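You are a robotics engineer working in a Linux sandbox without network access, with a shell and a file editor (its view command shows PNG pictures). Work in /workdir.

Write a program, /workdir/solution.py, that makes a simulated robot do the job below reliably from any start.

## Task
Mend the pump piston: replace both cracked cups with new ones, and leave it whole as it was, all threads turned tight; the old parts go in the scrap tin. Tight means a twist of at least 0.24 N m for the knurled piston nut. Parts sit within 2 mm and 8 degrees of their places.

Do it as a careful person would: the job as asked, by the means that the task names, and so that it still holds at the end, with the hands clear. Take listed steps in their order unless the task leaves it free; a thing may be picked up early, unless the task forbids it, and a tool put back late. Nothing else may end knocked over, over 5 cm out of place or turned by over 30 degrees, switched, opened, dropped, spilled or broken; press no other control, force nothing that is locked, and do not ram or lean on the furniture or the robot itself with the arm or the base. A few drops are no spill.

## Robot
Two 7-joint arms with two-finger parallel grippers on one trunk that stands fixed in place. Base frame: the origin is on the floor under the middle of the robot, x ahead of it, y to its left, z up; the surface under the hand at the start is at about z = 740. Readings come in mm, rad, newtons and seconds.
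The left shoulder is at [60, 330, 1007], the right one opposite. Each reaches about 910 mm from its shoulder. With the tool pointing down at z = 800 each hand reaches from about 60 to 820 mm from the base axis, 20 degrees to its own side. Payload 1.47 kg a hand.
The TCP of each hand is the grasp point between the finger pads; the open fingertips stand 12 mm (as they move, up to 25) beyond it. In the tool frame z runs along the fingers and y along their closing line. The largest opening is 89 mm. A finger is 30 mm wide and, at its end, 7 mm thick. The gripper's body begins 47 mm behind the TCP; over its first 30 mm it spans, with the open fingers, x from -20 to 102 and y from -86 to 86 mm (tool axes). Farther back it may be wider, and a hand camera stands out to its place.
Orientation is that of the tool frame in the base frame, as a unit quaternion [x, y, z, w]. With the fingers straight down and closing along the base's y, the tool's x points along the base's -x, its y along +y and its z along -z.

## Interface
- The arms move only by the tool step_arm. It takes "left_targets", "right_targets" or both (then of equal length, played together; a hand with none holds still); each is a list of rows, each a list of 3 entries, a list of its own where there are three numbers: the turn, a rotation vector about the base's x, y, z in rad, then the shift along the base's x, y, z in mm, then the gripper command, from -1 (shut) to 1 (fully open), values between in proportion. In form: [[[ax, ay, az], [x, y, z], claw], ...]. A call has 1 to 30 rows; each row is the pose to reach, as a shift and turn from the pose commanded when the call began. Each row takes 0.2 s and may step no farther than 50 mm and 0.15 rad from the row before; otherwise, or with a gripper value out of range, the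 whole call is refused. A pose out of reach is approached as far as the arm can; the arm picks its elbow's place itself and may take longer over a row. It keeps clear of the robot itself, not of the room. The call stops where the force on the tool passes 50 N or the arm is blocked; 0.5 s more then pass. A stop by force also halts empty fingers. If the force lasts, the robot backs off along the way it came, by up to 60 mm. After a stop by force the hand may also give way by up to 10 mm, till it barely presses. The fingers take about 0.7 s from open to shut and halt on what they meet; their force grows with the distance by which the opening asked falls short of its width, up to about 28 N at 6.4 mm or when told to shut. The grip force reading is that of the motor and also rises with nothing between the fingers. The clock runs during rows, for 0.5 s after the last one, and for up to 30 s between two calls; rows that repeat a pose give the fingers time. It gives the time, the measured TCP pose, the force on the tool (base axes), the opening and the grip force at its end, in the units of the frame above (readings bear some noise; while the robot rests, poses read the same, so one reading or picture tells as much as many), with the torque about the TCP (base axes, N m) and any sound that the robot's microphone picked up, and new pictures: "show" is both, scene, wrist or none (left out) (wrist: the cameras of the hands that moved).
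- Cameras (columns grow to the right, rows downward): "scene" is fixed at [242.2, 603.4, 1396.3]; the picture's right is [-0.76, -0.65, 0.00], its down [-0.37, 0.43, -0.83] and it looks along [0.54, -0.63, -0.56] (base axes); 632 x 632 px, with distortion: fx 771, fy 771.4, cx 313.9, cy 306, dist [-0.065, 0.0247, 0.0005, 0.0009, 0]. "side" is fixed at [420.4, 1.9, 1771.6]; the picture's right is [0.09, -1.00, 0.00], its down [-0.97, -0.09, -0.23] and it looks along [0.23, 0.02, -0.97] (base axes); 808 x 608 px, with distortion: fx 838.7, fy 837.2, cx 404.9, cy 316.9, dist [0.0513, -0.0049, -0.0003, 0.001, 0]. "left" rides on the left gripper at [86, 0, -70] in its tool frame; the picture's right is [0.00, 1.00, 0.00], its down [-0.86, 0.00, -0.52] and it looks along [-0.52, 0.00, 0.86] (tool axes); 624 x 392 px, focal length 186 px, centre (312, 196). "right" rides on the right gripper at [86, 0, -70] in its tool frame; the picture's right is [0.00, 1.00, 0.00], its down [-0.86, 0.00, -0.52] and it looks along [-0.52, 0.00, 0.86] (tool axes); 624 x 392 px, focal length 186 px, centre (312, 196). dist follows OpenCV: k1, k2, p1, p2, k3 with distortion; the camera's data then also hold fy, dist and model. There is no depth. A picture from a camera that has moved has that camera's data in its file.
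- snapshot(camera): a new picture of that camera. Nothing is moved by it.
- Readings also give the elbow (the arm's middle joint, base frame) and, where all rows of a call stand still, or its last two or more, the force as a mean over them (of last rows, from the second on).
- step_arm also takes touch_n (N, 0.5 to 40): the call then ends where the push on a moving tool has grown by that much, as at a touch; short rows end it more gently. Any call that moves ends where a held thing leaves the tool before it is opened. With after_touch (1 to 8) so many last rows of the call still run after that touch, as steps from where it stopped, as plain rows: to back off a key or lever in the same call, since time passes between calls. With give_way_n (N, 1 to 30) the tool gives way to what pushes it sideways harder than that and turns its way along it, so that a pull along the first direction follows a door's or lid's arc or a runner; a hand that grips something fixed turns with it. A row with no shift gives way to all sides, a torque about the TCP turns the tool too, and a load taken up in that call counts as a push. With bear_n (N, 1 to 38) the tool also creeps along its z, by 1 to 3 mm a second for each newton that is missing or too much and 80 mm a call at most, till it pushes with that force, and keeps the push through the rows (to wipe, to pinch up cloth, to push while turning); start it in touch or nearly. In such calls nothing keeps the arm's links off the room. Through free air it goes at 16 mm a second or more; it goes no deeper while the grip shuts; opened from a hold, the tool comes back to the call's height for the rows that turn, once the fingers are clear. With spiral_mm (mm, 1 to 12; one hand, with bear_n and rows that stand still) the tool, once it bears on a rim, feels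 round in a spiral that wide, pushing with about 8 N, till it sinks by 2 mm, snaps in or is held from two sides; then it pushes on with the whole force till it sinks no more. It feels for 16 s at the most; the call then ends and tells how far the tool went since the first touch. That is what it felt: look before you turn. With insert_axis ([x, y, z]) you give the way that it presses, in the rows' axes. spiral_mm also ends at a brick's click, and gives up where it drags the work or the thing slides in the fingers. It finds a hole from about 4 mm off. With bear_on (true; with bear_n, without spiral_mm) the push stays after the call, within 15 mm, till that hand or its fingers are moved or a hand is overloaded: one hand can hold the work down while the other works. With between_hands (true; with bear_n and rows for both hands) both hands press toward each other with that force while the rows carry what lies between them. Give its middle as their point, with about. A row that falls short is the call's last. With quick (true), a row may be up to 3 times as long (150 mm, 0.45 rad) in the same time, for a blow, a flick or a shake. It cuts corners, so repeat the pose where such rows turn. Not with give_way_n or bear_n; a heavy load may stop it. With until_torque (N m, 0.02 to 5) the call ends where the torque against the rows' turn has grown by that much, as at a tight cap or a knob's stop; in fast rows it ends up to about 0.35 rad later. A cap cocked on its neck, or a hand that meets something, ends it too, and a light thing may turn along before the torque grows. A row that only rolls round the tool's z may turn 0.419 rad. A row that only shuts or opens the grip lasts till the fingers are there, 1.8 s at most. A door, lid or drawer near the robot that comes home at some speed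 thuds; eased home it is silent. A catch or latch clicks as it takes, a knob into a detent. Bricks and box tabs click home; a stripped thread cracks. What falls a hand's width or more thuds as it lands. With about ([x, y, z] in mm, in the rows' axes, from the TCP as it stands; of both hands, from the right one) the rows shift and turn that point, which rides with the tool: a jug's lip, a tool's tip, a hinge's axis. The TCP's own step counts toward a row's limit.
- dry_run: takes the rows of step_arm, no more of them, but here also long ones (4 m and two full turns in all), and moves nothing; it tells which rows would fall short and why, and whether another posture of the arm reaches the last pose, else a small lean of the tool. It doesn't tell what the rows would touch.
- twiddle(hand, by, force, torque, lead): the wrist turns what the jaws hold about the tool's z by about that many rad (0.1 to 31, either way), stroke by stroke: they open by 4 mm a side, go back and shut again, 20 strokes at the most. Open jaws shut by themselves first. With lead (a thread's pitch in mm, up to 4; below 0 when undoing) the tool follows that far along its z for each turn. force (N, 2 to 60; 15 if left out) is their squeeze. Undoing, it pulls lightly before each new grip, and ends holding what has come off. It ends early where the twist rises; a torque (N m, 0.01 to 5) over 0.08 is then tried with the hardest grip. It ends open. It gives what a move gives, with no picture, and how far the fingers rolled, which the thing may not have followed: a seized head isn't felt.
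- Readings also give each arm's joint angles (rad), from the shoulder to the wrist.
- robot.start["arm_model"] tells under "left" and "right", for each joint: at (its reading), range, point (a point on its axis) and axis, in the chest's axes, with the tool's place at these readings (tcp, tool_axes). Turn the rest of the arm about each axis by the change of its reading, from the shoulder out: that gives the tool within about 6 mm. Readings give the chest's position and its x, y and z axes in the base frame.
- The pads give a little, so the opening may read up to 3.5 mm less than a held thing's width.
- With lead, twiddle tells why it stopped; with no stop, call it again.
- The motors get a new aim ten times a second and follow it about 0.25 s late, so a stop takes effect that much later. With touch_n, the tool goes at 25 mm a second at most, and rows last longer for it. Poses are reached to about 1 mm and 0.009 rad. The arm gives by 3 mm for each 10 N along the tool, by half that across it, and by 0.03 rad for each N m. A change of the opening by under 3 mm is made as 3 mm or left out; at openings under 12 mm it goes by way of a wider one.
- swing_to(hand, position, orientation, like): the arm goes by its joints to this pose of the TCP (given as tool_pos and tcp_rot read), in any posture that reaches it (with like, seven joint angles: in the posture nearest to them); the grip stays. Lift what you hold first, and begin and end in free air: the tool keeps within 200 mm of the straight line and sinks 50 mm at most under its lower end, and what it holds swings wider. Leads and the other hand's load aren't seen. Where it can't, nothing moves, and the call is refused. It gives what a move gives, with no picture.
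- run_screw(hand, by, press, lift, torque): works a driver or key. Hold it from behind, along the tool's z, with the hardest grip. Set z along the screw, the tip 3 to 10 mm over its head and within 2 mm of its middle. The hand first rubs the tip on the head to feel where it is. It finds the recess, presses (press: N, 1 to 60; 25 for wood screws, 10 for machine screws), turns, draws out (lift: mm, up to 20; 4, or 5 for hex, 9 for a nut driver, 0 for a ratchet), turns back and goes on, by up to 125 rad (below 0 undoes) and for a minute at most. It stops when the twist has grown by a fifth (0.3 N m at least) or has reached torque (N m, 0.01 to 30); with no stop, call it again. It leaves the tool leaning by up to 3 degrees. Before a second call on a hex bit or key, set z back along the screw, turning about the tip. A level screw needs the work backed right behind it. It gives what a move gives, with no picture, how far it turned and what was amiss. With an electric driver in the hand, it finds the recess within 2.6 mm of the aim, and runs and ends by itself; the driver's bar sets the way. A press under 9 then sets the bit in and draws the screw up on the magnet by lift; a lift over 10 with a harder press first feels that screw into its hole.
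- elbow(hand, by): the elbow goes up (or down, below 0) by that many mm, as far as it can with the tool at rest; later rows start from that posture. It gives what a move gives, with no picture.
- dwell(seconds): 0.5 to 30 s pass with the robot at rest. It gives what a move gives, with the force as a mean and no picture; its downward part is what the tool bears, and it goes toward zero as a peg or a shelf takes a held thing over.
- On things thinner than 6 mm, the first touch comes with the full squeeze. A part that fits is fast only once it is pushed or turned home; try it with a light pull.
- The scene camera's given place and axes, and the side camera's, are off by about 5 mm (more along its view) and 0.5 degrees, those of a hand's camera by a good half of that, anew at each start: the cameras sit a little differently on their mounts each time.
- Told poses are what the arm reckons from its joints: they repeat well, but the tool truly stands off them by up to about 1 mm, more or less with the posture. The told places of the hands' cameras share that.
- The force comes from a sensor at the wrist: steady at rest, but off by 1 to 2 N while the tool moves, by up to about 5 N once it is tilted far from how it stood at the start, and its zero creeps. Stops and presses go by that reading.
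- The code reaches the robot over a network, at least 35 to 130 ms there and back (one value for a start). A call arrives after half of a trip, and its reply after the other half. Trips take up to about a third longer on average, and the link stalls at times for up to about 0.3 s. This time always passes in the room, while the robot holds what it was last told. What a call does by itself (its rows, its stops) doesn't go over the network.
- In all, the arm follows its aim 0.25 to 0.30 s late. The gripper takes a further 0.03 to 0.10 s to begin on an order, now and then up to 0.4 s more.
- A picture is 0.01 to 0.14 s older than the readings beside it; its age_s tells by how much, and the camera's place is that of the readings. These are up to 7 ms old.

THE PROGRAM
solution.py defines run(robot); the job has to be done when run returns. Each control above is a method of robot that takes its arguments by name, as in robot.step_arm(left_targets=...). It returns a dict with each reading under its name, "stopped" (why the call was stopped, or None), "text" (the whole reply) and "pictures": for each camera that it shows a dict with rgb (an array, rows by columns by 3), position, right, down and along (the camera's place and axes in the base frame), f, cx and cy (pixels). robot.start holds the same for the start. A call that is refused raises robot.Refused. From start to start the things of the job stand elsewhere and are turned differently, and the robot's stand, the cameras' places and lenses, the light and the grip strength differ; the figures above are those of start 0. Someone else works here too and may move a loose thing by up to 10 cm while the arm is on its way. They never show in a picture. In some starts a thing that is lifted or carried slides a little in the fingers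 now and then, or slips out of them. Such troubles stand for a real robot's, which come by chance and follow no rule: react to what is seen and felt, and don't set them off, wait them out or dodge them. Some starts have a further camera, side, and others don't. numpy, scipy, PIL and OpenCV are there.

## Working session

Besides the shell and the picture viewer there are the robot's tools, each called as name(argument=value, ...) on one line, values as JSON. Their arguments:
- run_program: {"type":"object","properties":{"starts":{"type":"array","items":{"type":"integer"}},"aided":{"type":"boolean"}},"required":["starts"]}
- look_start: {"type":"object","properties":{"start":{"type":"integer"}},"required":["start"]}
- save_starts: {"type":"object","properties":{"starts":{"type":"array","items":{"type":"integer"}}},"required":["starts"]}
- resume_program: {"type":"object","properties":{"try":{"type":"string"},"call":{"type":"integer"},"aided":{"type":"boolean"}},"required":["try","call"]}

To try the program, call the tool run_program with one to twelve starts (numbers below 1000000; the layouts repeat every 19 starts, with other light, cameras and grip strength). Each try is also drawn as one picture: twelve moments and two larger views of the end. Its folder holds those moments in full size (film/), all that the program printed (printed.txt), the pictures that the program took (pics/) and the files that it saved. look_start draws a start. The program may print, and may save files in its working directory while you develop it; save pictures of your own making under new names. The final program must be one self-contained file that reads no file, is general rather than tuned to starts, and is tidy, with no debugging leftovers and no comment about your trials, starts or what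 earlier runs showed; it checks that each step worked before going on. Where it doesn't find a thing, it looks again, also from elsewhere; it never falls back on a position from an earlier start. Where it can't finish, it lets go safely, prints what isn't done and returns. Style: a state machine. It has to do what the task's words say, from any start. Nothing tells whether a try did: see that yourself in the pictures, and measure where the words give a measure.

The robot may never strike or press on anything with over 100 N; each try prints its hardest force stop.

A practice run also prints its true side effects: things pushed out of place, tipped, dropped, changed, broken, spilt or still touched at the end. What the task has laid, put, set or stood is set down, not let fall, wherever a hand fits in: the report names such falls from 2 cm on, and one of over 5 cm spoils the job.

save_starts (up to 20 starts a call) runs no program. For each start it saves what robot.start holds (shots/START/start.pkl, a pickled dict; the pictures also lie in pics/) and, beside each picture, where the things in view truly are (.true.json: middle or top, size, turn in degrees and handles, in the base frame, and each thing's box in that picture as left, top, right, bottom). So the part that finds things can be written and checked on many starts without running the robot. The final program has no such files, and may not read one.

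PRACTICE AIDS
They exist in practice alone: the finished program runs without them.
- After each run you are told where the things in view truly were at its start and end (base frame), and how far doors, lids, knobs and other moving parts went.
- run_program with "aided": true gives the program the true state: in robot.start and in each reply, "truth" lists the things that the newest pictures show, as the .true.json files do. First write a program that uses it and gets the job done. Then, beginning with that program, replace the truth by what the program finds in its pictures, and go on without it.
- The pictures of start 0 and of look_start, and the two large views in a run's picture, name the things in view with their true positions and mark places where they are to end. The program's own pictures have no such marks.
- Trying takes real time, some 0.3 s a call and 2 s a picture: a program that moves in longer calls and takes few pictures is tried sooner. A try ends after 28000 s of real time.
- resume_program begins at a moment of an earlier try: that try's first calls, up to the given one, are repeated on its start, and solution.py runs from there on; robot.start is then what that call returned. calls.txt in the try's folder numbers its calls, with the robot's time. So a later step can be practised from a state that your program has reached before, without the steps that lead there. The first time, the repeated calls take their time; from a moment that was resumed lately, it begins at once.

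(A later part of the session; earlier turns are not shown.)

run_program(starts=[38,39,40,41,42,43,44,45,46,47,48,49])

```text
start 38: the program ran to its end; ended at 674 s after 394 calls; force stops 0; side effects: none; picture: runs/022_start38/film.png
truly, at the start (base frame, mm): new cup middle [670.0, 232.0, 747.0], turned -161.0 degrees; piston spacer middle [650.0, 40.0, 830.0], turned -90.0 degrees; new cup middle [771.0, 41.0, 747.0], turned 67.0 degrees; piston follower middle [650.0, 40.0, 857.0], turned -90.0 degrees; knurled piston nut middle [650.0, 40.0, 876.0], turned -90.0 degrees; cracked cup middle [650.0, 40.0, 822.0], turned -90.0 degrees; cracked cup middle [650.0, 40.0, 849.0], turned -90.0 degrees; scrap top [730.0, -190.0, 744.0], turned -90.0 degrees
truly, at the end (base frame, mm): new cup middle [650.0, 40.0, 822.0], turned -168.0 degrees; piston spacer middle [650.0, 40.0, 830.0], turned -94.0 degrees; new cup middle [650.0, 40.0, 849.0], turned -28.0 degrees; piston follower middle [650.0, 40.0, 857.0], turned -95.0 degrees; knurled piston nut middle [650.0, 40.0, 876.0], turned -155.0 degrees; cracked cup middle [730.0, -153.0, 751.0], turned 1.0 degrees; cracked cup middle [730.0, -230.0, 751.0], turned 165.0 degrees; scrap top [730.0, -190.0, 744.0], turned -90.0 degrees
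The nut bears a twist of 0.47 N m.
The piston is mended.

start 39: the program ran to its end; ended at 593 s after 361 calls; force stops 0; side effects: none; picture: runs/022_start39/film.png
truly, at the start (base frame, mm): new cup middle [704.0, 320.0, 747.0], turned -51.0 degrees; piston spacer middle [650.0, -10.0, 830.0], turned -90.0 degrees; new cup middle [753.0, 186.0, 747.0], turned 132.0 degrees; piston follower middle [650.0, -10.0, 857.0], turned -90.0 degrees; knurled piston nut middle [650.0, -10.0, 876.0], turned -90.0 degrees; cracked cup middle [650.0, -10.0, 822.0], turned -90.0 degrees; cracked cup middle [650.0, -10.0, 849.0], turned -90.0 degrees; scrap top [730.0, -240.0, 744.0], turned -90.0 degrees
truly, at the end (base frame, mm): new cup middle [649.0, -10.0, 849.0], turned -98.0 degrees; piston spacer middle [650.0, -10.0, 830.0], turned -84.0 degrees; new cup middle [650.0, -10.0, 822.0], turned 95.0 degrees; piston follower middle [650.0, -10.0, 857.0], turned -89.0 degrees; knurled piston nut middle [650.0, -10.0, 876.0], turned 130.0 degrees; cracked cup middle [731.0, -280.0, 751.0], turned -163.0 degrees; cracked cup middle [732.0, -200.0, 751.0], turned -167.0 degrees; scrap top [730.0, -240.0, 744.0], turned -90.0 degrees
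The nut bears a twist of 0.40 N m.
The piston is mended.

start 40: the program ran to its end; ended at 583 s after 351 calls; force stops 0; side effects: none; picture: runs/022_start40/film.png
truly, at the start (base frame, mm): new cup middle [477.0, 23.0, 747.0], turned -108.0 degrees; piston spacer middle [600.0, -10.0, 830.0], turned -90.0 degrees; new cup middle [599.0, 219.0, 747.0], turned -17.0 degrees; piston follower middle [600.0, -10.0, 857.0], turned -90.0 degrees; knurled piston nut middle [600.0, -10.0, 876.0], turned -90.0 degrees; cracked cup middle [600.0, -10.0, 822.0], turned -90.0 degrees; cracked cup middle [600.0, -10.0, 849.0], turned -90.0 degrees; scrap top [680.0, -240.0, 744.0], turned -90.0 degrees
truly, at the end (base frame, mm): new cup middle [600.0, -10.0, 822.0], turned -127.0 degrees; piston spacer middle [600.0, -11.0, 830.0], turned -83.0 degrees; new cup middle [600.0, -10.0, 849.0], turned -64.0 degrees; piston follower middle [600.0, -10.0, 857.0], turned -90.0 degrees; knurled piston nut middle [600.0, -10.0, 876.0], turned 126.0 degrees; cracked cup middle [680.0, -280.0, 751.0], turned -166.0 degrees; cracked cup middle [680.0, -202.0, 751.0], turned -168.0 degrees; scrap top [680.0, -240.0, 744.0], turned -90.0 degrees
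The nut bears a twist of 0.48 N m.
The piston is mended.

start 41: the program ran to its end; ended at 702 s after 403 calls; force stops 0; side effects: none; picture: runs/022_start41/film.png
truly, at the start (base frame, mm): new cup middle [738.0, -38.0, 747.0], turned 8.0 degrees; piston spacer middle [650.0, 40.0, 830.0], turned -90.0 degrees; new cup middle [603.0, 187.0, 747.0], turned 65.0 degrees; piston follower middle [650.0, 40.0, 857.0], turned -90.0 degrees; knurled piston nut middle [650.0, 40.0, 876.0], turned -90.0 degrees; cracked cup middle [650.0, 40.0, 822.0], turned -90.0 degrees; cracked cup middle [650.0, 40.0, 849.0], turned -90.0 degrees; scrap top [730.0, -190.0, 744.0], turned -90.0 degrees
truly, at the end (base frame, mm): new cup middle [649.0, 40.0, 849.0], turned -153.0 degrees; piston spacer middle [650.0, 40.0, 830.0], turned -94.0 degrees; new cup middle [650.0, 40.0, 822.0], turned 34.0 degrees; piston follower middle [650.0, 40.0, 857.0], turned -95.0 degrees; knurled piston nut middle [650.0, 40.0, 876.0], turned -159.0 degrees; cracked cup middle [730.0, -153.0, 751.0], turned -12.0 degrees; cracked cup middle [731.0, -230.0, 751.0], turned 154.0 degrees; scrap top [730.0, -190.0, 744.0], turned -90.0 degrees
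The nut bears a twist of 0.43 N m.
The piston is mended.

start 42: the program ran to its end; ended at 628 s after 386 calls; force stops 0; side effects: none; picture: runs/022_start42/film.png
truly, at the start (base frame, mm): new cup middle [532.0, -3.0, 747.0], turned 63.0 degrees; piston spacer middle [650.0, -10.0, 830.0], turned -90.0 degrees; new cup middle [750.0, 133.0, 747.0], turned 100.0 degrees; piston follower middle [650.0, -10.0, 857.0], turned -90.0 degrees; knurled piston nut middle [650.0, -10.0, 876.0], turned -90.0 degrees; cracked cup middle [650.0, -10.0, 822.0], turned -90.0 degrees; cracked cup middle [650.0, -10.0, 849.0], turned -90.0 degrees; scrap top [730.0, -240.0, 744.0], turned -90.0 degrees
truly, at the end (base frame, mm): new cup middle [650.0, -10.0, 822.0], turned 57.0 degrees; piston spacer middle [650.0, -10.0, 830.0], turned -89.0 degrees; new cup middle [650.0, -10.0, 849.0], turned 59.0 degrees; piston follower middle [650.0, -10.0, 857.0], turned -17.0 degrees; knurled piston nut middle [650.0, -10.0, 876.0], turned 118.0 degrees; cracked cup middle [729.0, -280.0, 751.0], turned -163.0 degrees; cracked cup middle [730.0, -201.0, 751.0], turned -167.0 degrees; scrap top [730.0, -240.0, 744.0], turned -90.0 degrees
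Setback in fetch: the follower slipped out of the right hand
The nut bears a twist of 0.38 N m.
The piston is mended.

start 43: the program ran to its end; ended at 564 s after 326 calls; force stops 0; side effects: none; picture: runs/022_start43/film.png
truly, at the start (base frame, mm): new cup middle [713.0, -174.0, 747.0], turned -175.0 degrees; piston spacer middle [600.0, -110.0, 830.0], turned -90.0 degrees; new cup middle [509.0, 58.0, 747.0], turned 154.0 degrees; piston follower middle [600.0, -110.0, 857.0], turned -90.0 degrees; knurled piston nut middle [600.0, -110.0, 876.0], turned -90.0 degrees; cracked cup middle [600.0, -110.0, 822.0], turned -90.0 degrees; cracked cup middle [600.0, -110.0, 849.0], turned -90.0 degrees; scrap top [680.0, -340.0, 744.0], turned -90.0 degrees
truly, at the end (base frame, mm): new cup middle [600.0, -110.0, 849.0], turned -38.0 degrees; piston spacer middle [600.0, -110.0, 830.0], turned -91.0 degrees; new cup middle [600.0, -110.0, 822.0], turned 125.0 degrees; piston follower middle [600.0, -110.0, 857.0], turned -92.0 degrees; knurled piston nut middle [600.0, -110.0, 876.0], turned 128.0 degrees; cracked cup middle [679.0, -302.0, 751.0], turned -161.0 degrees; cracked cup middle [680.0, -379.0, 751.0], turned -168.0 degrees; scrap top [680.0, -340.0, 744.0], turned -90.0 degrees; scrap tin middle [680.0, -340.0, 755.0], turned -90.0 degrees
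The nut bears a twist of 0.40 N m.
The piston is mended.

start 44: the program ran to its end; ended at 623 s after 371 calls; force stops 0; side effects: none; picture: runs/022_start44/film.png
truly, at the start (base frame, mm): new cup middle [579.0, 146.0, 747.0], turned -3.0 degrees; piston spacer middle [650.0, -10.0, 830.0], turned -90.0 degrees; new cup middle [708.0, 118.0, 747.0], turned 109.0 degrees; piston follower middle [650.0, -10.0, 857.0], turned -90.0 degrees; knurled piston nut middle [650.0, -10.0, 876.0], turned -90.0 degrees; cracked cup middle [650.0, -10.0, 822.0], turned -90.0 degrees; cracked cup middle [650.0, -10.0, 849.0], turned -90.0 degrees; scrap top [730.0, -240.0, 744.0], turned -90.0 degrees
truly, at the end (base frame, mm): new cup middle [650.0, -10.0, 822.0], turned -37.0 degrees; piston spacer middle [650.0, -9.0, 830.0], turned -85.0 degrees; new cup middle [649.0, -10.0, 849.0], turned -12.0 degrees; piston follower middle [650.0, -9.0, 857.0], turned -90.0 degrees; knurled piston nut middle [650.0, -10.0, 876.0], turned 118.0 degrees; cracked cup middle [731.0, -279.0, 751.0], turned -164.0 degrees; cracked cup middle [730.0, -202.0, 751.0], turned -167.0 degrees; scrap top [730.0, -240.0, 744.0], turned -90.0 degrees
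The nut bears a twist of 0.37 N m.
The piston is mended.

start 45: the program ran to its end; ended at 648 s after 367 calls; force stops 0; side effects: none; picture: runs/022_start45/film.png
truly, at the start (base frame, mm): new cup middle [658.0, 126.0, 747.0], turned -124.0 degrees; piston spacer middle [650.0, -10.0, 830.0], turned -90.0 degrees; new cup middle [716.0, 256.0, 747.0], turned -46.0 degrees; piston follower middle [650.0, -10.0, 857.0], turned -90.0 degrees; knurled piston nut middle [650.0, -10.0, 876.0], turned -90.0 degrees; cracked cup middle [650.0, -10.0, 822.0], turned -90.0 degrees; cracked cup middle [650.0, -10.0, 849.0], turned -90.0 degrees; scrap top [730.0, -240.0, 744.0], turned -90.0 degrees
truly, at the end (base frame, mm): new cup middle [650.0, -10.0, 822.0], turned -36.0 degrees; piston spacer middle [650.0, -10.0, 830.0], turned -85.0 degrees; new cup middle [650.0, -10.0, 849.0], turned -88.0 degrees; piston follower middle [649.0, -10.0, 857.0], turned -88.0 degrees; knurled piston nut middle [650.0, -10.0, 876.0], turned 127.0 degrees; cracked cup middle [732.0, -204.0, 751.0], turned -167.0 degrees; cracked cup middle [732.0, -282.0, 751.0], turned -164.0 degrees; scrap top [730.0, -240.0, 744.0], turned -90.0 degrees
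The nut bears a twist of 0.41 N m.
The piston is mended.

start 46: the program ran to its end; ended at 609 s after 370 calls; force stops 0; side effects: none; picture: runs/022_start46/film.png
truly, at the start (base frame, mm): new cup middle [598.0, 103.0, 747.0], turned -174.0 degrees; piston spacer middle [650.0, -60.0, 830.0], turned -90.0 degrees; new cup middle [688.0, 84.0, 747.0], turned 155.0 degrees; piston follower middle [650.0, -60.0, 857.0], turned -90.0 degrees; knurled piston nut middle [650.0, -60.0, 876.0], turned -90.0 degrees; cracked cup middle [650.0, -60.0, 822.0], turned -90.0 degrees; cracked cup middle [650.0, -60.0, 849.0], turned -90.0 degrees; scrap top [730.0, -290.0, 744.0], turned -90.0 degrees
truly, at the end (base frame, mm): new cup middle [649.0, -60.0, 822.0], turned -120.0 degrees; piston spacer middle [650.0, -60.0, 830.0], turned -88.0 degrees; new cup middle [650.0, -60.0, 849.0], turned 19.0 degrees; piston follower middle [650.0, -59.0, 857.0], turned -90.0 degrees; knurled piston nut middle [650.0, -60.0, 876.0], turned 125.0 degrees; cracked cup middle [732.0, -250.0, 751.0], turned -168.0 degrees; cracked cup middle [730.0, -329.0, 751.0], turned -166.0 degrees; scrap top [730.0, -290.0, 744.0], turned -90.0 degrees
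The nut bears a twist of 0.41 N m.
The piston is mended.

start 47: the program ran to its end; ended at 548 s after 342 calls; force stops 0; side effects: none; picture: runs/022_start47/film.png
truly, at the start (base frame, mm): new cup middle [525.0, 101.0, 747.0], turned -105.0 degrees; piston spacer middle [600.0, -10.0, 830.0], turned -90.0 degrees; new cup middle [683.0, 229.0, 747.0], turned 160.0 degrees; piston follower middle [600.0, -10.0, 857.0], turned -90.0 degrees; knurled piston nut middle [600.0, -10.0, 876.0], turned -90.0 degrees; cracked cup middle [600.0, -10.0, 822.0], turned -90.0 degrees; cracked cup middle [600.0, -10.0, 849.0], turned -90.0 degrees; scrap top [680.0, -240.0, 744.0], turned -90.0 degrees
truly, at the end (base frame, mm): new cup middle [599.0, -10.0, 822.0], turned -88.0 degrees; piston spacer middle [600.0, -10.0, 830.0], turned -89.0 degrees; new cup middle [600.0, -10.0, 849.0], turned 111.0 degrees; piston follower middle [600.0, -10.0, 857.0], turned -86.0 degrees; knurled piston nut middle [600.0, -10.0, 876.0], turned 125.0 degrees; cracked cup middle [680.0, -280.0, 751.0], turned -166.0 degrees; cracked cup middle [680.0, -202.0, 751.0], turned -168.0 degrees; scrap top [680.0, -240.0, 744.0], turned -90.0 degrees
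The nut bears a twist of 0.41 N m.
The piston is mended.

start 48: the program ran to its end; ended at 613 s after 363 calls; force stops 0; side effects: none; picture: runs/022_start48/film.png
truly, at the start (base frame, mm): new cup middle [732.0, 198.0, 747.0], turned 116.0 degrees; piston spacer middle [650.0, -60.0, 830.0], turned -90.0 degrees; new cup middle [505.0, 28.0, 747.0], turned 168.0 degrees; piston follower middle [650.0, -60.0, 857.0], turned -90.0 degrees; knurled piston nut middle [650.0, -60.0, 876.0], turned -90.0 degrees; cracked cup middle [650.0, -60.0, 822.0], turned -90.0 degrees; cracked cup middle [650.0, -60.0, 849.0], turned -90.0 degrees; scrap top [730.0, -290.0, 744.0], turned -90.0 degrees
truly, at the end (base frame, mm): new cup middle [649.0, -60.0, 849.0], turned 70.0 degrees; piston spacer middle [650.0, -60.0, 830.0], turned -89.0 degrees; new cup middle [650.0, -60.0, 822.0], turned 143.0 degrees; piston follower middle [650.0, -60.0, 857.0], turned -90.0 degrees; knurled piston nut middle [650.0, -60.0, 876.0], turned 119.0 degrees; cracked cup middle [729.0, -252.0, 751.0], turned -168.0 degrees; cracked cup middle [729.0, -331.0, 751.0], turned -165.0 degrees; scrap top [730.0, -290.0, 744.0], turned -90.0 degrees
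The nut bears a twist of 0.39 N m.
The piston is mended.

start 49: the program ran to its end; ended at 551 s after 340 calls; force stops 0; side effects: none; picture: runs/022_start49/film.png
truly, at the start (base frame, mm): new cup middle [480.0, -23.0, 747.0], turned -61.0 degrees; piston spacer middle [600.0, -60.0, 830.0], turned -90.0 degrees; new cup middle [502.0, 68.0, 747.0], turned 2.0 degrees; piston follower middle [600.0, -60.0, 857.0], turned -90.0 degrees; knurled piston nut middle [600.0, -60.0, 876.0], turned -90.0 degrees; cracked cup middle [600.0, -60.0, 822.0], turned -90.0 degrees; cracked cup middle [600.0, -60.0, 849.0], turned -90.0 degrees; scrap top [680.0, -290.0, 744.0], turned -90.0 degrees
truly, at the end (base frame, mm): new cup middle [599.0, -60.0, 822.0], turned 69.0 degrees; piston spacer middle [600.0, -60.0, 830.0], turned -86.0 degrees; new cup middle [600.0, -60.0, 849.0], turned -24.0 degrees; piston follower middle [600.0, -60.0, 857.0], turned -88.0 degrees; knurled piston nut middle [600.0, -60.0, 876.0], turned 125.0 degrees; cracked cup middle [681.0, -251.0, 751.0], turned -169.0 degrees; cracked cup middle [680.0, -330.0, 751.0], turned -167.0 degrees; scrap top [680.0, -290.0, 744.0], turned -90.0 degrees; scrap tin middle [680.0, -290.0, 755.0], turned -90.0 degrees
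Setback in fit: the cup slipped out of the right hand
The nut bears a twist of 0.46 N m.
The piston is mended.
```

View /workdir/runs/022_start49/film.png

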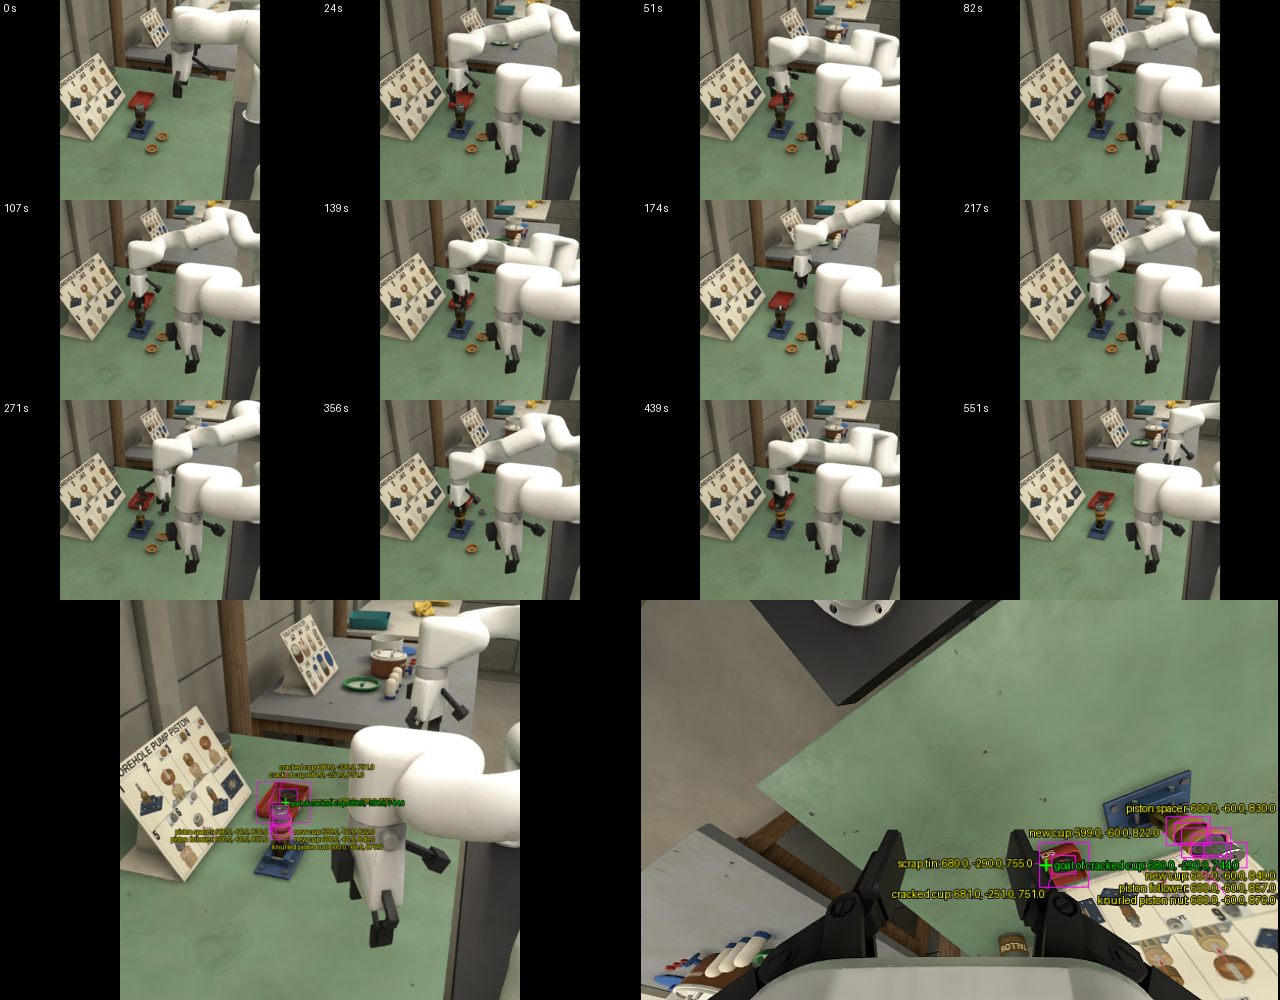

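run_program(starts=[50,51,52,53,55,56,73,92,1007,1008,1010,1014])

```text
start 50: the program ran to its end; ended at 561 s after 340 calls; force stops 0; side effects: none; picture: runs/023_start50/film.png
truly, at the start (base frame, mm): new cup middle [525.0, 136.0, 747.0], turned 21.0 degrees; piston spacer middle [600.0, -10.0, 830.0], turned -90.0 degrees; new cup middle [634.0, 161.0, 747.0], turned 17.0 degrees; piston follower middle [600.0, -10.0, 857.0], turned -90.0 degrees; knurled piston nut middle [600.0, -10.0, 876.0], turned -90.0 degrees; cracked cup middle [600.0, -10.0, 822.0], turned -90.0 degrees; cracked cup middle [600.0, -10.0, 849.0], turned -90.0 degrees; scrap top [680.0, -240.0, 744.0], turned -90.0 degrees
truly, at the end (base frame, mm): new cup middle [599.0, -10.0, 822.0], turned -4.0 degrees; piston spacer middle [600.0, -10.0, 830.0], turned -83.0 degrees; new cup middle [600.0, -10.0, 849.0], turned -14.0 degrees; piston follower middle [600.0, -10.0, 857.0], turned -90.0 degrees; knurled piston nut middle [600.0, -10.0, 876.0], turned 108.0 degrees; cracked cup middle [680.0, -282.0, 751.0], turned -165.0 degrees; cracked cup middle [679.0, -204.0, 751.0], turned -168.0 degrees; scrap top [680.0, -240.0, 744.0], turned -90.0 degrees
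The nut bears a twist of 0.42 N m.
The piston is mended.

start 51: the program ran to its end; ended at 566 s after 345 calls; force stops 0; side effects: none; picture: runs/023_start51/film.png
truly, at the start (base frame, mm): new cup middle [620.0, 132.0, 747.0], turned 79.0 degrees; piston spacer middle [600.0, -110.0, 830.0], turned -90.0 degrees; new cup middle [523.0, 46.0, 747.0], turned -29.0 degrees; piston follower middle [600.0, -110.0, 857.0], turned -90.0 degrees; knurled piston nut middle [600.0, -110.0, 876.0], turned -90.0 degrees; cracked cup middle [600.0, -110.0, 822.0], turned -90.0 degrees; cracked cup middle [600.0, -110.0, 849.0], turned -90.0 degrees; scrap top [680.0, -340.0, 744.0], turned -90.0 degrees
truly, at the end (base frame, mm): new cup middle [599.0, -110.0, 849.0], turned 36.0 degrees; piston spacer middle [600.0, -109.0, 830.0], turned -90.0 degrees; new cup middle [600.0, -109.0, 822.0], turned -56.0 degrees; piston follower middle [600.0, -110.0, 857.0], turned -91.0 degrees; knurled piston nut middle [600.0, -110.0, 876.0], turned 125.0 degrees; cracked cup middle [681.0, -380.0, 751.0], turned -158.0 degrees; cracked cup middle [680.0, -303.0, 751.0], turned -161.0 degrees; scrap top [680.0, -340.0, 744.0], turned -90.0 degrees; scrap tin middle [680.0, -340.0, 755.0], turned -90.0 degrees
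The nut bears a twist of 0.42 N m.
The piston is mended.

start 52: the program ran to its end; ended at 629 s after 390 calls; force stops 0; side effects: none; picture: runs/023_start52/film.png
truly, at the start (base frame, mm): new cup middle [692.0, 59.0, 747.0], turned -92.0 degrees; piston spacer middle [600.0, 90.0, 830.0], turned -90.0 degrees; new cup middle [446.0, 231.0, 747.0], turned -40.0 degrees; piston follower middle [600.0, 90.0, 857.0], turned -90.0 degrees; knurled piston nut middle [600.0, 90.0, 876.0], turned -90.0 degrees; cracked cup middle [600.0, 90.0, 822.0], turned -90.0 degrees; cracked cup middle [600.0, 90.0, 849.0], turned -90.0 degrees; scrap top [680.0, -140.0, 744.0], turned -90.0 degrees
truly, at the end (base frame, mm): new cup middle [600.0, 90.0, 849.0], turned -104.0 degrees; piston spacer middle [599.0, 90.0, 830.0], turned -92.0 degrees; new cup middle [600.0, 90.0, 822.0], turned -40.0 degrees; piston follower middle [599.0, 90.0, 857.0], turned -92.0 degrees; knurled piston nut middle [600.0, 90.0, 876.0], turned -167.0 degrees; cracked cup middle [681.0, -180.0, 751.0], turned 159.0 degrees; cracked cup middle [681.0, -103.0, 751.0], turned 157.0 degrees; scrap top [680.0, -140.0, 744.0], turned -90.0 degrees
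The nut bears a twist of 0.48 N m.
The piston is mended.

start 53: the program ran to its end; ended at 595 s after 349 calls; force stops 0; side effects: none; picture: runs/023_start53/film.png
truly, at the start (base frame, mm): new cup middle [418.0, 50.0, 747.0], turned -93.0 degrees; piston spacer middle [600.0, -110.0, 830.0], turned -90.0 degrees; new cup middle [755.0, -124.0, 747.0], turned -58.0 degrees; piston follower middle [600.0, -110.0, 857.0], turned -90.0 degrees; knurled piston nut middle [600.0, -110.0, 876.0], turned -90.0 degrees; cracked cup middle [600.0, -110.0, 822.0], turned -90.0 degrees; cracked cup middle [600.0, -110.0, 849.0], turned -90.0 degrees; scrap top [680.0, -340.0, 744.0], turned -90.0 degrees
truly, at the end (base frame, mm): new cup middle [600.0, -109.0, 822.0], turned -127.0 degrees; piston spacer middle [600.0, -110.0, 830.0], turned -89.0 degrees; new cup middle [599.0, -110.0, 849.0], turned 58.0 degrees; piston follower middle [600.0, -110.0, 857.0], turned -91.0 degrees; knurled piston nut middle [600.0, -110.0, 876.0], turned 119.0 degrees; cracked cup middle [681.0, -379.0, 751.0], turned -167.0 degrees; cracked cup middle [680.0, -301.0, 751.0], turned -161.0 degrees; scrap top [680.0, -340.0, 744.0], turned -90.0 degrees; scrap tin middle [680.0, -340.0, 755.0], turned -90.0 degrees
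The nut bears a twist of 0.41 N m.
The piston is mended.

start 55: the program ran to its end; ended at 578 s after 347 calls; force stops 0; side effects: none; picture: runs/023_start55/film.png
truly, at the start (base frame, mm): new cup middle [473.0, 61.0, 747.0], turned 18.0 degrees; piston spacer middle [600.0, -10.0, 830.0], turned -90.0 degrees; new cup middle [445.0, 144.0, 747.0], turned 7.0 degrees; piston follower middle [600.0, -10.0, 857.0], turned -90.0 degrees; knurled piston nut middle [600.0, -10.0, 876.0], turned -90.0 degrees; cracked cup middle [600.0, -10.0, 822.0], turned -90.0 degrees; cracked cup middle [600.0, -10.0, 849.0], turned -90.0 degrees; scrap top [680.0, -240.0, 744.0], turned -90.0 degrees
truly, at the end (base frame, mm): new cup middle [599.0, -10.0, 822.0], turned 44.0 degrees; piston spacer middle [600.0, -10.0, 830.0], turned -89.0 degrees; new cup middle [600.0, -10.0, 849.0], turned -24.0 degrees; piston follower middle [600.0, -10.0, 857.0], turned -81.0 degrees; knurled piston nut middle [600.0, -10.0, 876.0], turned 127.0 degrees; cracked cup middle [679.0, -282.0, 751.0], turned -166.0 degrees; cracked cup middle [680.0, -203.0, 751.0], turned -169.0 degrees; scrap top [680.0, -240.0, 744.0], turned -90.0 degrees
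Setback in park: the follower slipped out of the right hand
Setback in fit: the follower slipped out of the right hand
The nut bears a twist of 0.40 N m.
The piston is mended.

start 56: the program ran to its end; ended at 657 s after 398 calls; force stops 0; side effects: none; picture: runs/023_start56/film.png
truly, at the start (base frame, mm): new cup middle [705.0, -2.0, 747.0], turned -129.0 degrees; piston spacer middle [600.0, 90.0, 830.0], turned -90.0 degrees; new cup middle [678.0, 268.0, 747.0], turned 78.0 degrees; piston follower middle [600.0, 90.0, 857.0], turned -90.0 degrees; knurled piston nut middle [600.0, 90.0, 876.0], turned -90.0 degrees; cracked cup middle [600.0, 90.0, 822.0], turned -90.0 degrees; cracked cup middle [600.0, 90.0, 849.0], turned -90.0 degrees; scrap top [680.0, -140.0, 744.0], turned -90.0 degrees
truly, at the end (base frame, mm): new cup middle [600.0, 90.0, 849.0], turned -108.0 degrees; piston spacer middle [600.0, 91.0, 830.0], turned -93.0 degrees; new cup middle [600.0, 90.0, 822.0], turned 69.0 degrees; piston follower middle [600.0, 90.0, 857.0], turned -92.0 degrees; knurled piston nut middle [600.0, 90.0, 876.0], turned -158.0 degrees; cracked cup middle [681.0, -179.0, 751.0], turned 156.0 degrees; cracked cup middle [681.0, -101.0, 751.0], turned 158.0 degrees; scrap top [680.0, -140.0, 744.0], turned -90.0 degrees
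The nut bears a twist of 0.40 N m.
The piston is mended.

start 73: the program ran to its end; ended at 707 s after 410 calls; force stops 0; side effects: none; picture: runs/023_start73/film.png
truly, at the start (base frame, mm): new cup middle [545.0, -29.0, 747.0], turned -26.0 degrees; piston spacer middle [650.0, -60.0, 830.0], turned -90.0 degrees; new cup middle [715.0, 218.0, 747.0], turned -107.0 degrees; piston follower middle [650.0, -60.0, 857.0], turned -90.0 degrees; knurled piston nut middle [650.0, -60.0, 876.0], turned -90.0 degrees; cracked cup middle [650.0, -60.0, 822.0], turned -90.0 degrees; cracked cup middle [650.0, -60.0, 849.0], turned -90.0 degrees; scrap top [748.0, 32.0, 744.0], turned -73.0 degrees
truly, at the end (base frame, mm): new cup middle [650.0, -60.0, 822.0], turned 115.0 degrees; piston spacer middle [650.0, -59.0, 830.0], turned -87.0 degrees; new cup middle [651.0, -60.0, 849.0], turned -157.0 degrees; piston follower middle [650.0, -60.0, 857.0], turned -88.0 degrees; knurled piston nut middle [650.0, -60.0, 876.0], turned 117.0 degrees; cracked cup middle [757.0, 1.0, 751.0], turned 78.0 degrees; cracked cup middle [737.0, 69.0, 751.0], turned -123.0 degrees; scrap top [748.0, 32.0, 744.0], turned -73.0 degrees
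The nut bears a twist of 0.41 N m.
The piston is mended.

start 92: the program ran to its end; ended at 671 s after 407 calls; force stops 0; side effects: none; picture: runs/023_start92/film.png
truly, at the start (base frame, mm): new cup middle [545.0, -29.0, 747.0], turned -26.0 degrees; piston spacer middle [650.0, -60.0, 830.0], turned -90.0 degrees; new cup middle [715.0, 218.0, 747.0], turned -107.0 degrees; piston follower middle [650.0, -60.0, 857.0], turned -90.0 degrees; knurled piston nut middle [650.0, -60.0, 876.0], turned -90.0 degrees; cracked cup middle [650.0, -60.0, 822.0], turned -90.0 degrees; cracked cup middle [650.0, -60.0, 849.0], turned -90.0 degrees; scrap top [748.0, 31.0, 744.0], turned -73.0 degrees
truly, at the end (base frame, mm): new cup middle [650.0, -60.0, 822.0], turned 116.0 degrees; piston spacer middle [650.0, -60.0, 830.0], turned -88.0 degrees; new cup middle [649.0, -60.0, 849.0], turned -164.0 degrees; piston follower middle [650.0, -60.0, 857.0], turned -89.0 degrees; knurled piston nut middle [650.0, -60.0, 876.0], turned 114.0 degrees; cracked cup middle [759.0, 1.0, 751.0], turned 78.0 degrees; cracked cup middle [736.0, 68.0, 751.0], turned -119.0 degrees; scrap top [748.0, 31.0, 744.0], turned -73.0 degrees
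The nut bears a twist of 0.49 N m.
The piston is mended.

start 1007: the program ran to its end; ended at 673 s after 390 calls; force stops 0; side effects: none; picture: runs/023_start1007/film.png
truly, at the start (base frame, mm): new cup middle [670.0, 232.0, 747.0], turned -161.0 degrees; piston spacer middle [650.0, 40.0, 830.0], turned -90.0 degrees; new cup middle [770.0, 41.0, 747.0], turned 67.0 degrees; piston follower middle [650.0, 40.0, 857.0], turned -90.0 degrees; knurled piston nut middle [650.0, 40.0, 876.0], turned -90.0 degrees; cracked cup middle [650.0, 40.0, 822.0], turned -90.0 degrees; cracked cup middle [650.0, 40.0, 849.0], turned -90.0 degrees; scrap top [730.0, -190.0, 744.0], turned -90.0 degrees
truly, at the end (base frame, mm): new cup middle [650.0, 41.0, 822.0], turned -167.0 degrees; piston spacer middle [650.0, 40.0, 830.0], turned -94.0 degrees; new cup middle [649.0, 40.0, 849.0], turned 133.0 degrees; piston follower middle [649.0, 40.0, 857.0], turned -94.0 degrees; knurled piston nut middle [650.0, 40.0, 876.0], turned -161.0 degrees; cracked cup middle [730.0, -152.0, 751.0], turned 0.0 degrees; cracked cup middle [730.0, -229.0, 751.0], turned 155.0 degrees; scrap top [730.0, -190.0, 744.0], turned -90.0 degrees
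The nut bears a twist of 0.41 N m.
The piston is mended.

start 1008: the program ran to its end; ended at 618 s after 370 calls; force stops 0; side effects: none; picture: runs/023_start1008/film.png
truly, at the start (base frame, mm): new cup middle [704.0, 319.0, 747.0], turned -51.0 degrees; piston spacer middle [650.0, -10.0, 830.0], turned -90.0 degrees; new cup middle [753.0, 186.0, 747.0], turned 132.0 degrees; piston follower middle [650.0, -10.0, 857.0], turned -90.0 degrees; knurled piston nut middle [650.0, -10.0, 876.0], turned -90.0 degrees; cracked cup middle [650.0, -10.0, 822.0], turned -90.0 degrees; cracked cup middle [650.0, -10.0, 849.0], turned -90.0 degrees; scrap top [730.0, -240.0, 744.0], turned -90.0 degrees
truly, at the end (base frame, mm): new cup middle [650.0, -10.0, 849.0], turned -97.0 degrees; piston spacer middle [650.0, -10.0, 830.0], turned -85.0 degrees; new cup middle [650.0, -10.0, 822.0], turned 95.0 degrees; piston follower middle [650.0, -10.0, 857.0], turned -91.0 degrees; knurled piston nut middle [650.0, -10.0, 876.0], turned 111.0 degrees; cracked cup middle [730.0, -280.0, 751.0], turned -164.0 degrees; cracked cup middle [730.0, -202.0, 751.0], turned -167.0 degrees; scrap top [730.0, -240.0, 744.0], turned -90.0 degrees
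The nut bears a twist of 0.44 N m.
The piston is mended.

start 1010: the program ran to its end; ended at 702 s after 408 calls; force stops 0; side effects: none; picture: runs/023_start1010/film.png
truly, at the start (base frame, mm): new cup middle [738.0, -37.0, 747.0], turned 8.0 degrees; piston spacer middle [650.0, 40.0, 830.0], turned -90.0 degrees; new cup middle [603.0, 187.0, 747.0], turned 66.0 degrees; piston follower middle [650.0, 40.0, 857.0], turned -90.0 degrees; knurled piston nut middle [650.0, 40.0, 876.0], turned -90.0 degrees; cracked cup middle [650.0, 40.0, 822.0], turned -90.0 degrees; cracked cup middle [650.0, 40.0, 849.0], turned -90.0 degrees; scrap top [730.0, -190.0, 744.0], turned -90.0 degrees
truly, at the end (base frame, mm): new cup middle [649.0, 40.0, 849.0], turned 75.0 degrees; piston spacer middle [650.0, 40.0, 830.0], turned -96.0 degrees; new cup middle [650.0, 41.0, 822.0], turned 37.0 degrees; piston follower middle [650.0, 41.0, 857.0], turned -95.0 degrees; knurled piston nut middle [650.0, 40.0, 876.0], turned -157.0 degrees; cracked cup middle [731.0, -152.0, 751.0], turned -12.0 degrees; cracked cup middle [731.0, -228.0, 751.0], turned 155.0 degrees; scrap top [730.0, -190.0, 744.0], turned -90.0 degrees
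The nut bears a twist of 0.38 N m.
The piston is mended.

start 1014: the program ran to its end; ended at 615 s after 363 calls; force stops 0; side effects: none; picture: runs/023_start1014/film.png
truly, at the start (base frame, mm): new cup middle [658.0, 126.0, 747.0], turned -124.0 degrees; piston spacer middle [650.0, -10.0, 830.0], turned -90.0 degrees; new cup middle [716.0, 256.0, 747.0], turned -46.0 degrees; piston follower middle [650.0, -10.0, 857.0], turned -90.0 degrees; knurled piston nut middle [650.0, -10.0, 876.0], turned -90.0 degrees; cracked cup middle [650.0, -10.0, 822.0], turned -90.0 degrees; cracked cup middle [650.0, -10.0, 849.0], turned -90.0 degrees; scrap top [730.0, -240.0, 744.0], turned -90.0 degrees
truly, at the end (base frame, mm): new cup middle [650.0, -9.0, 822.0], turned 84.0 degrees; piston spacer middle [650.0, -10.0, 830.0], turned -87.0 degrees; new cup middle [650.0, -9.0, 849.0], turned -90.0 degrees; piston follower middle [650.0, -9.0, 857.0], turned -88.0 degrees; knurled piston nut middle [650.0, -10.0, 876.0], turned 126.0 degrees; cracked cup middle [731.0, -279.0, 751.0], turned -163.0 degrees; cracked cup middle [730.0, -201.0, 751.0], turned -167.0 degrees; scrap top [730.0, -240.0, 744.0], turned -90.0 degrees
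The nut bears a twist of 0.46 N m.
The piston is mended.
```

```bash
cd /workdir && ls runs/022_start49; head -5 runs/022_start49/calls.txt | cut -c1-200; grep -l -i -E "thud|crack|heard" runs/02[23]_*/calls.txt; grep -H Setback runs/02[23]_*/printed.txt; grep -h -o "twist of [0-9.]*" runs/02[23]_*/printed.txt | sort | sed -n '1p;$p'; md5sum solution.py; grep -n -i -E "trial|debug|truth|TRACE|pickle|open\(" solution.py; tail -5 solution.py
```

```text
calls.txt
film
film.png
pics
printed.txt
solution.py
1 0.8 s step_arm
2 3.0 s step_arm
3 3.8 s step_arm
4 5.4 s step_arm
5 6.8 s step_arm
runs/022_start42/printed.txt:Setback in fetch: the follower slipped out of the right hand
runs/022_start49/printed.txt:Setback in fit: the cup slipped out of the right hand
runs/023_start55/printed.txt:Setback in park: the follower slipped out of the right hand
runs/023_start55/printed.txt:Setback in fit: the follower slipped out of the right hand
twist of 0.37
twist of 0.49
73b94301d3bc1ba234c3bb2ee6f23f82  solution.py
        return (self.examine(arm, load.centre) or load).centre


def run(robot):
    Job(robot).run()
```

View /workdir/runs/023_start55/film.png

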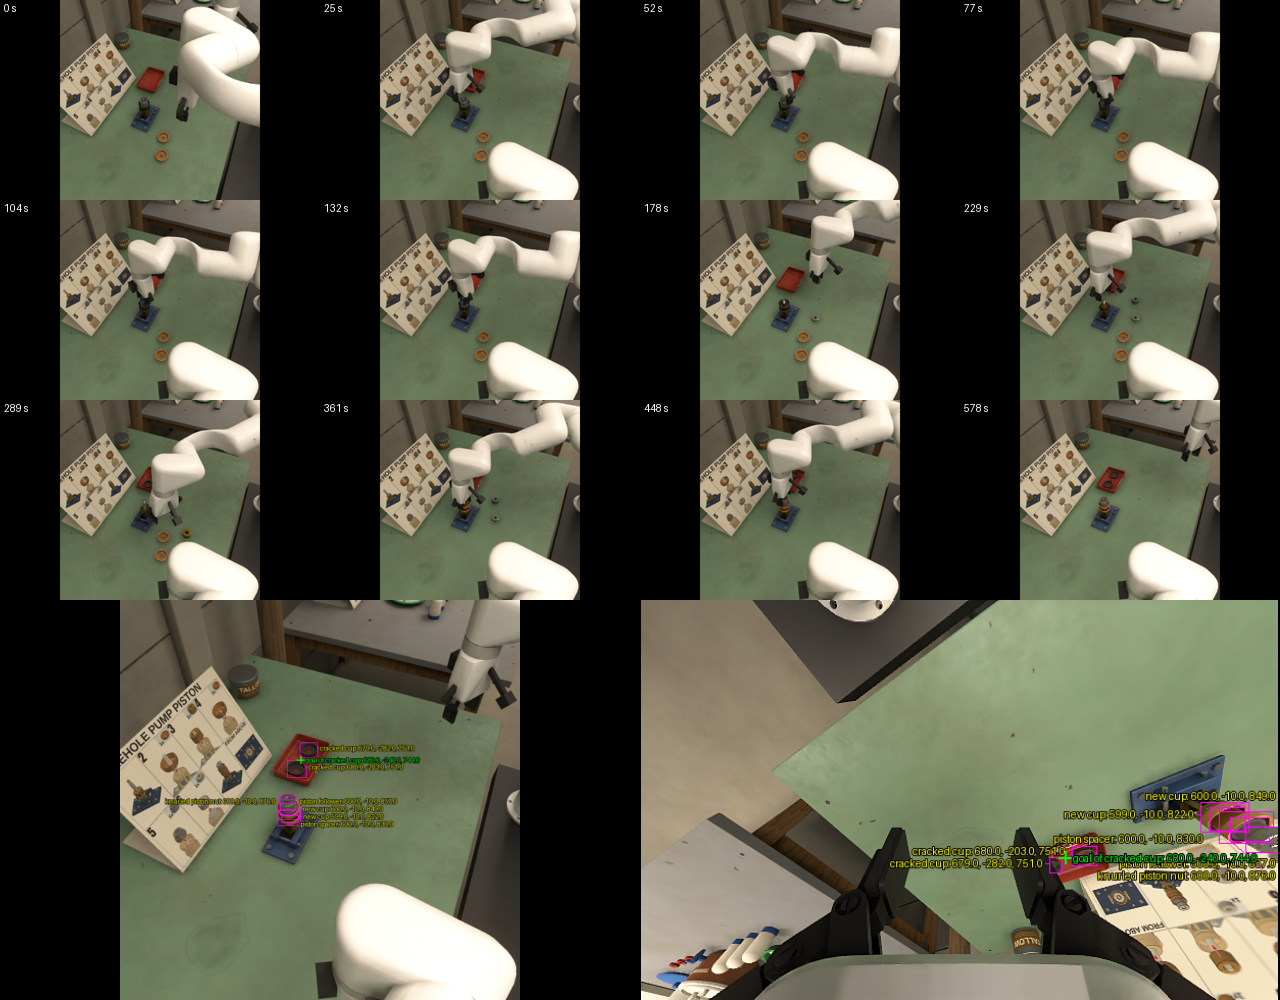

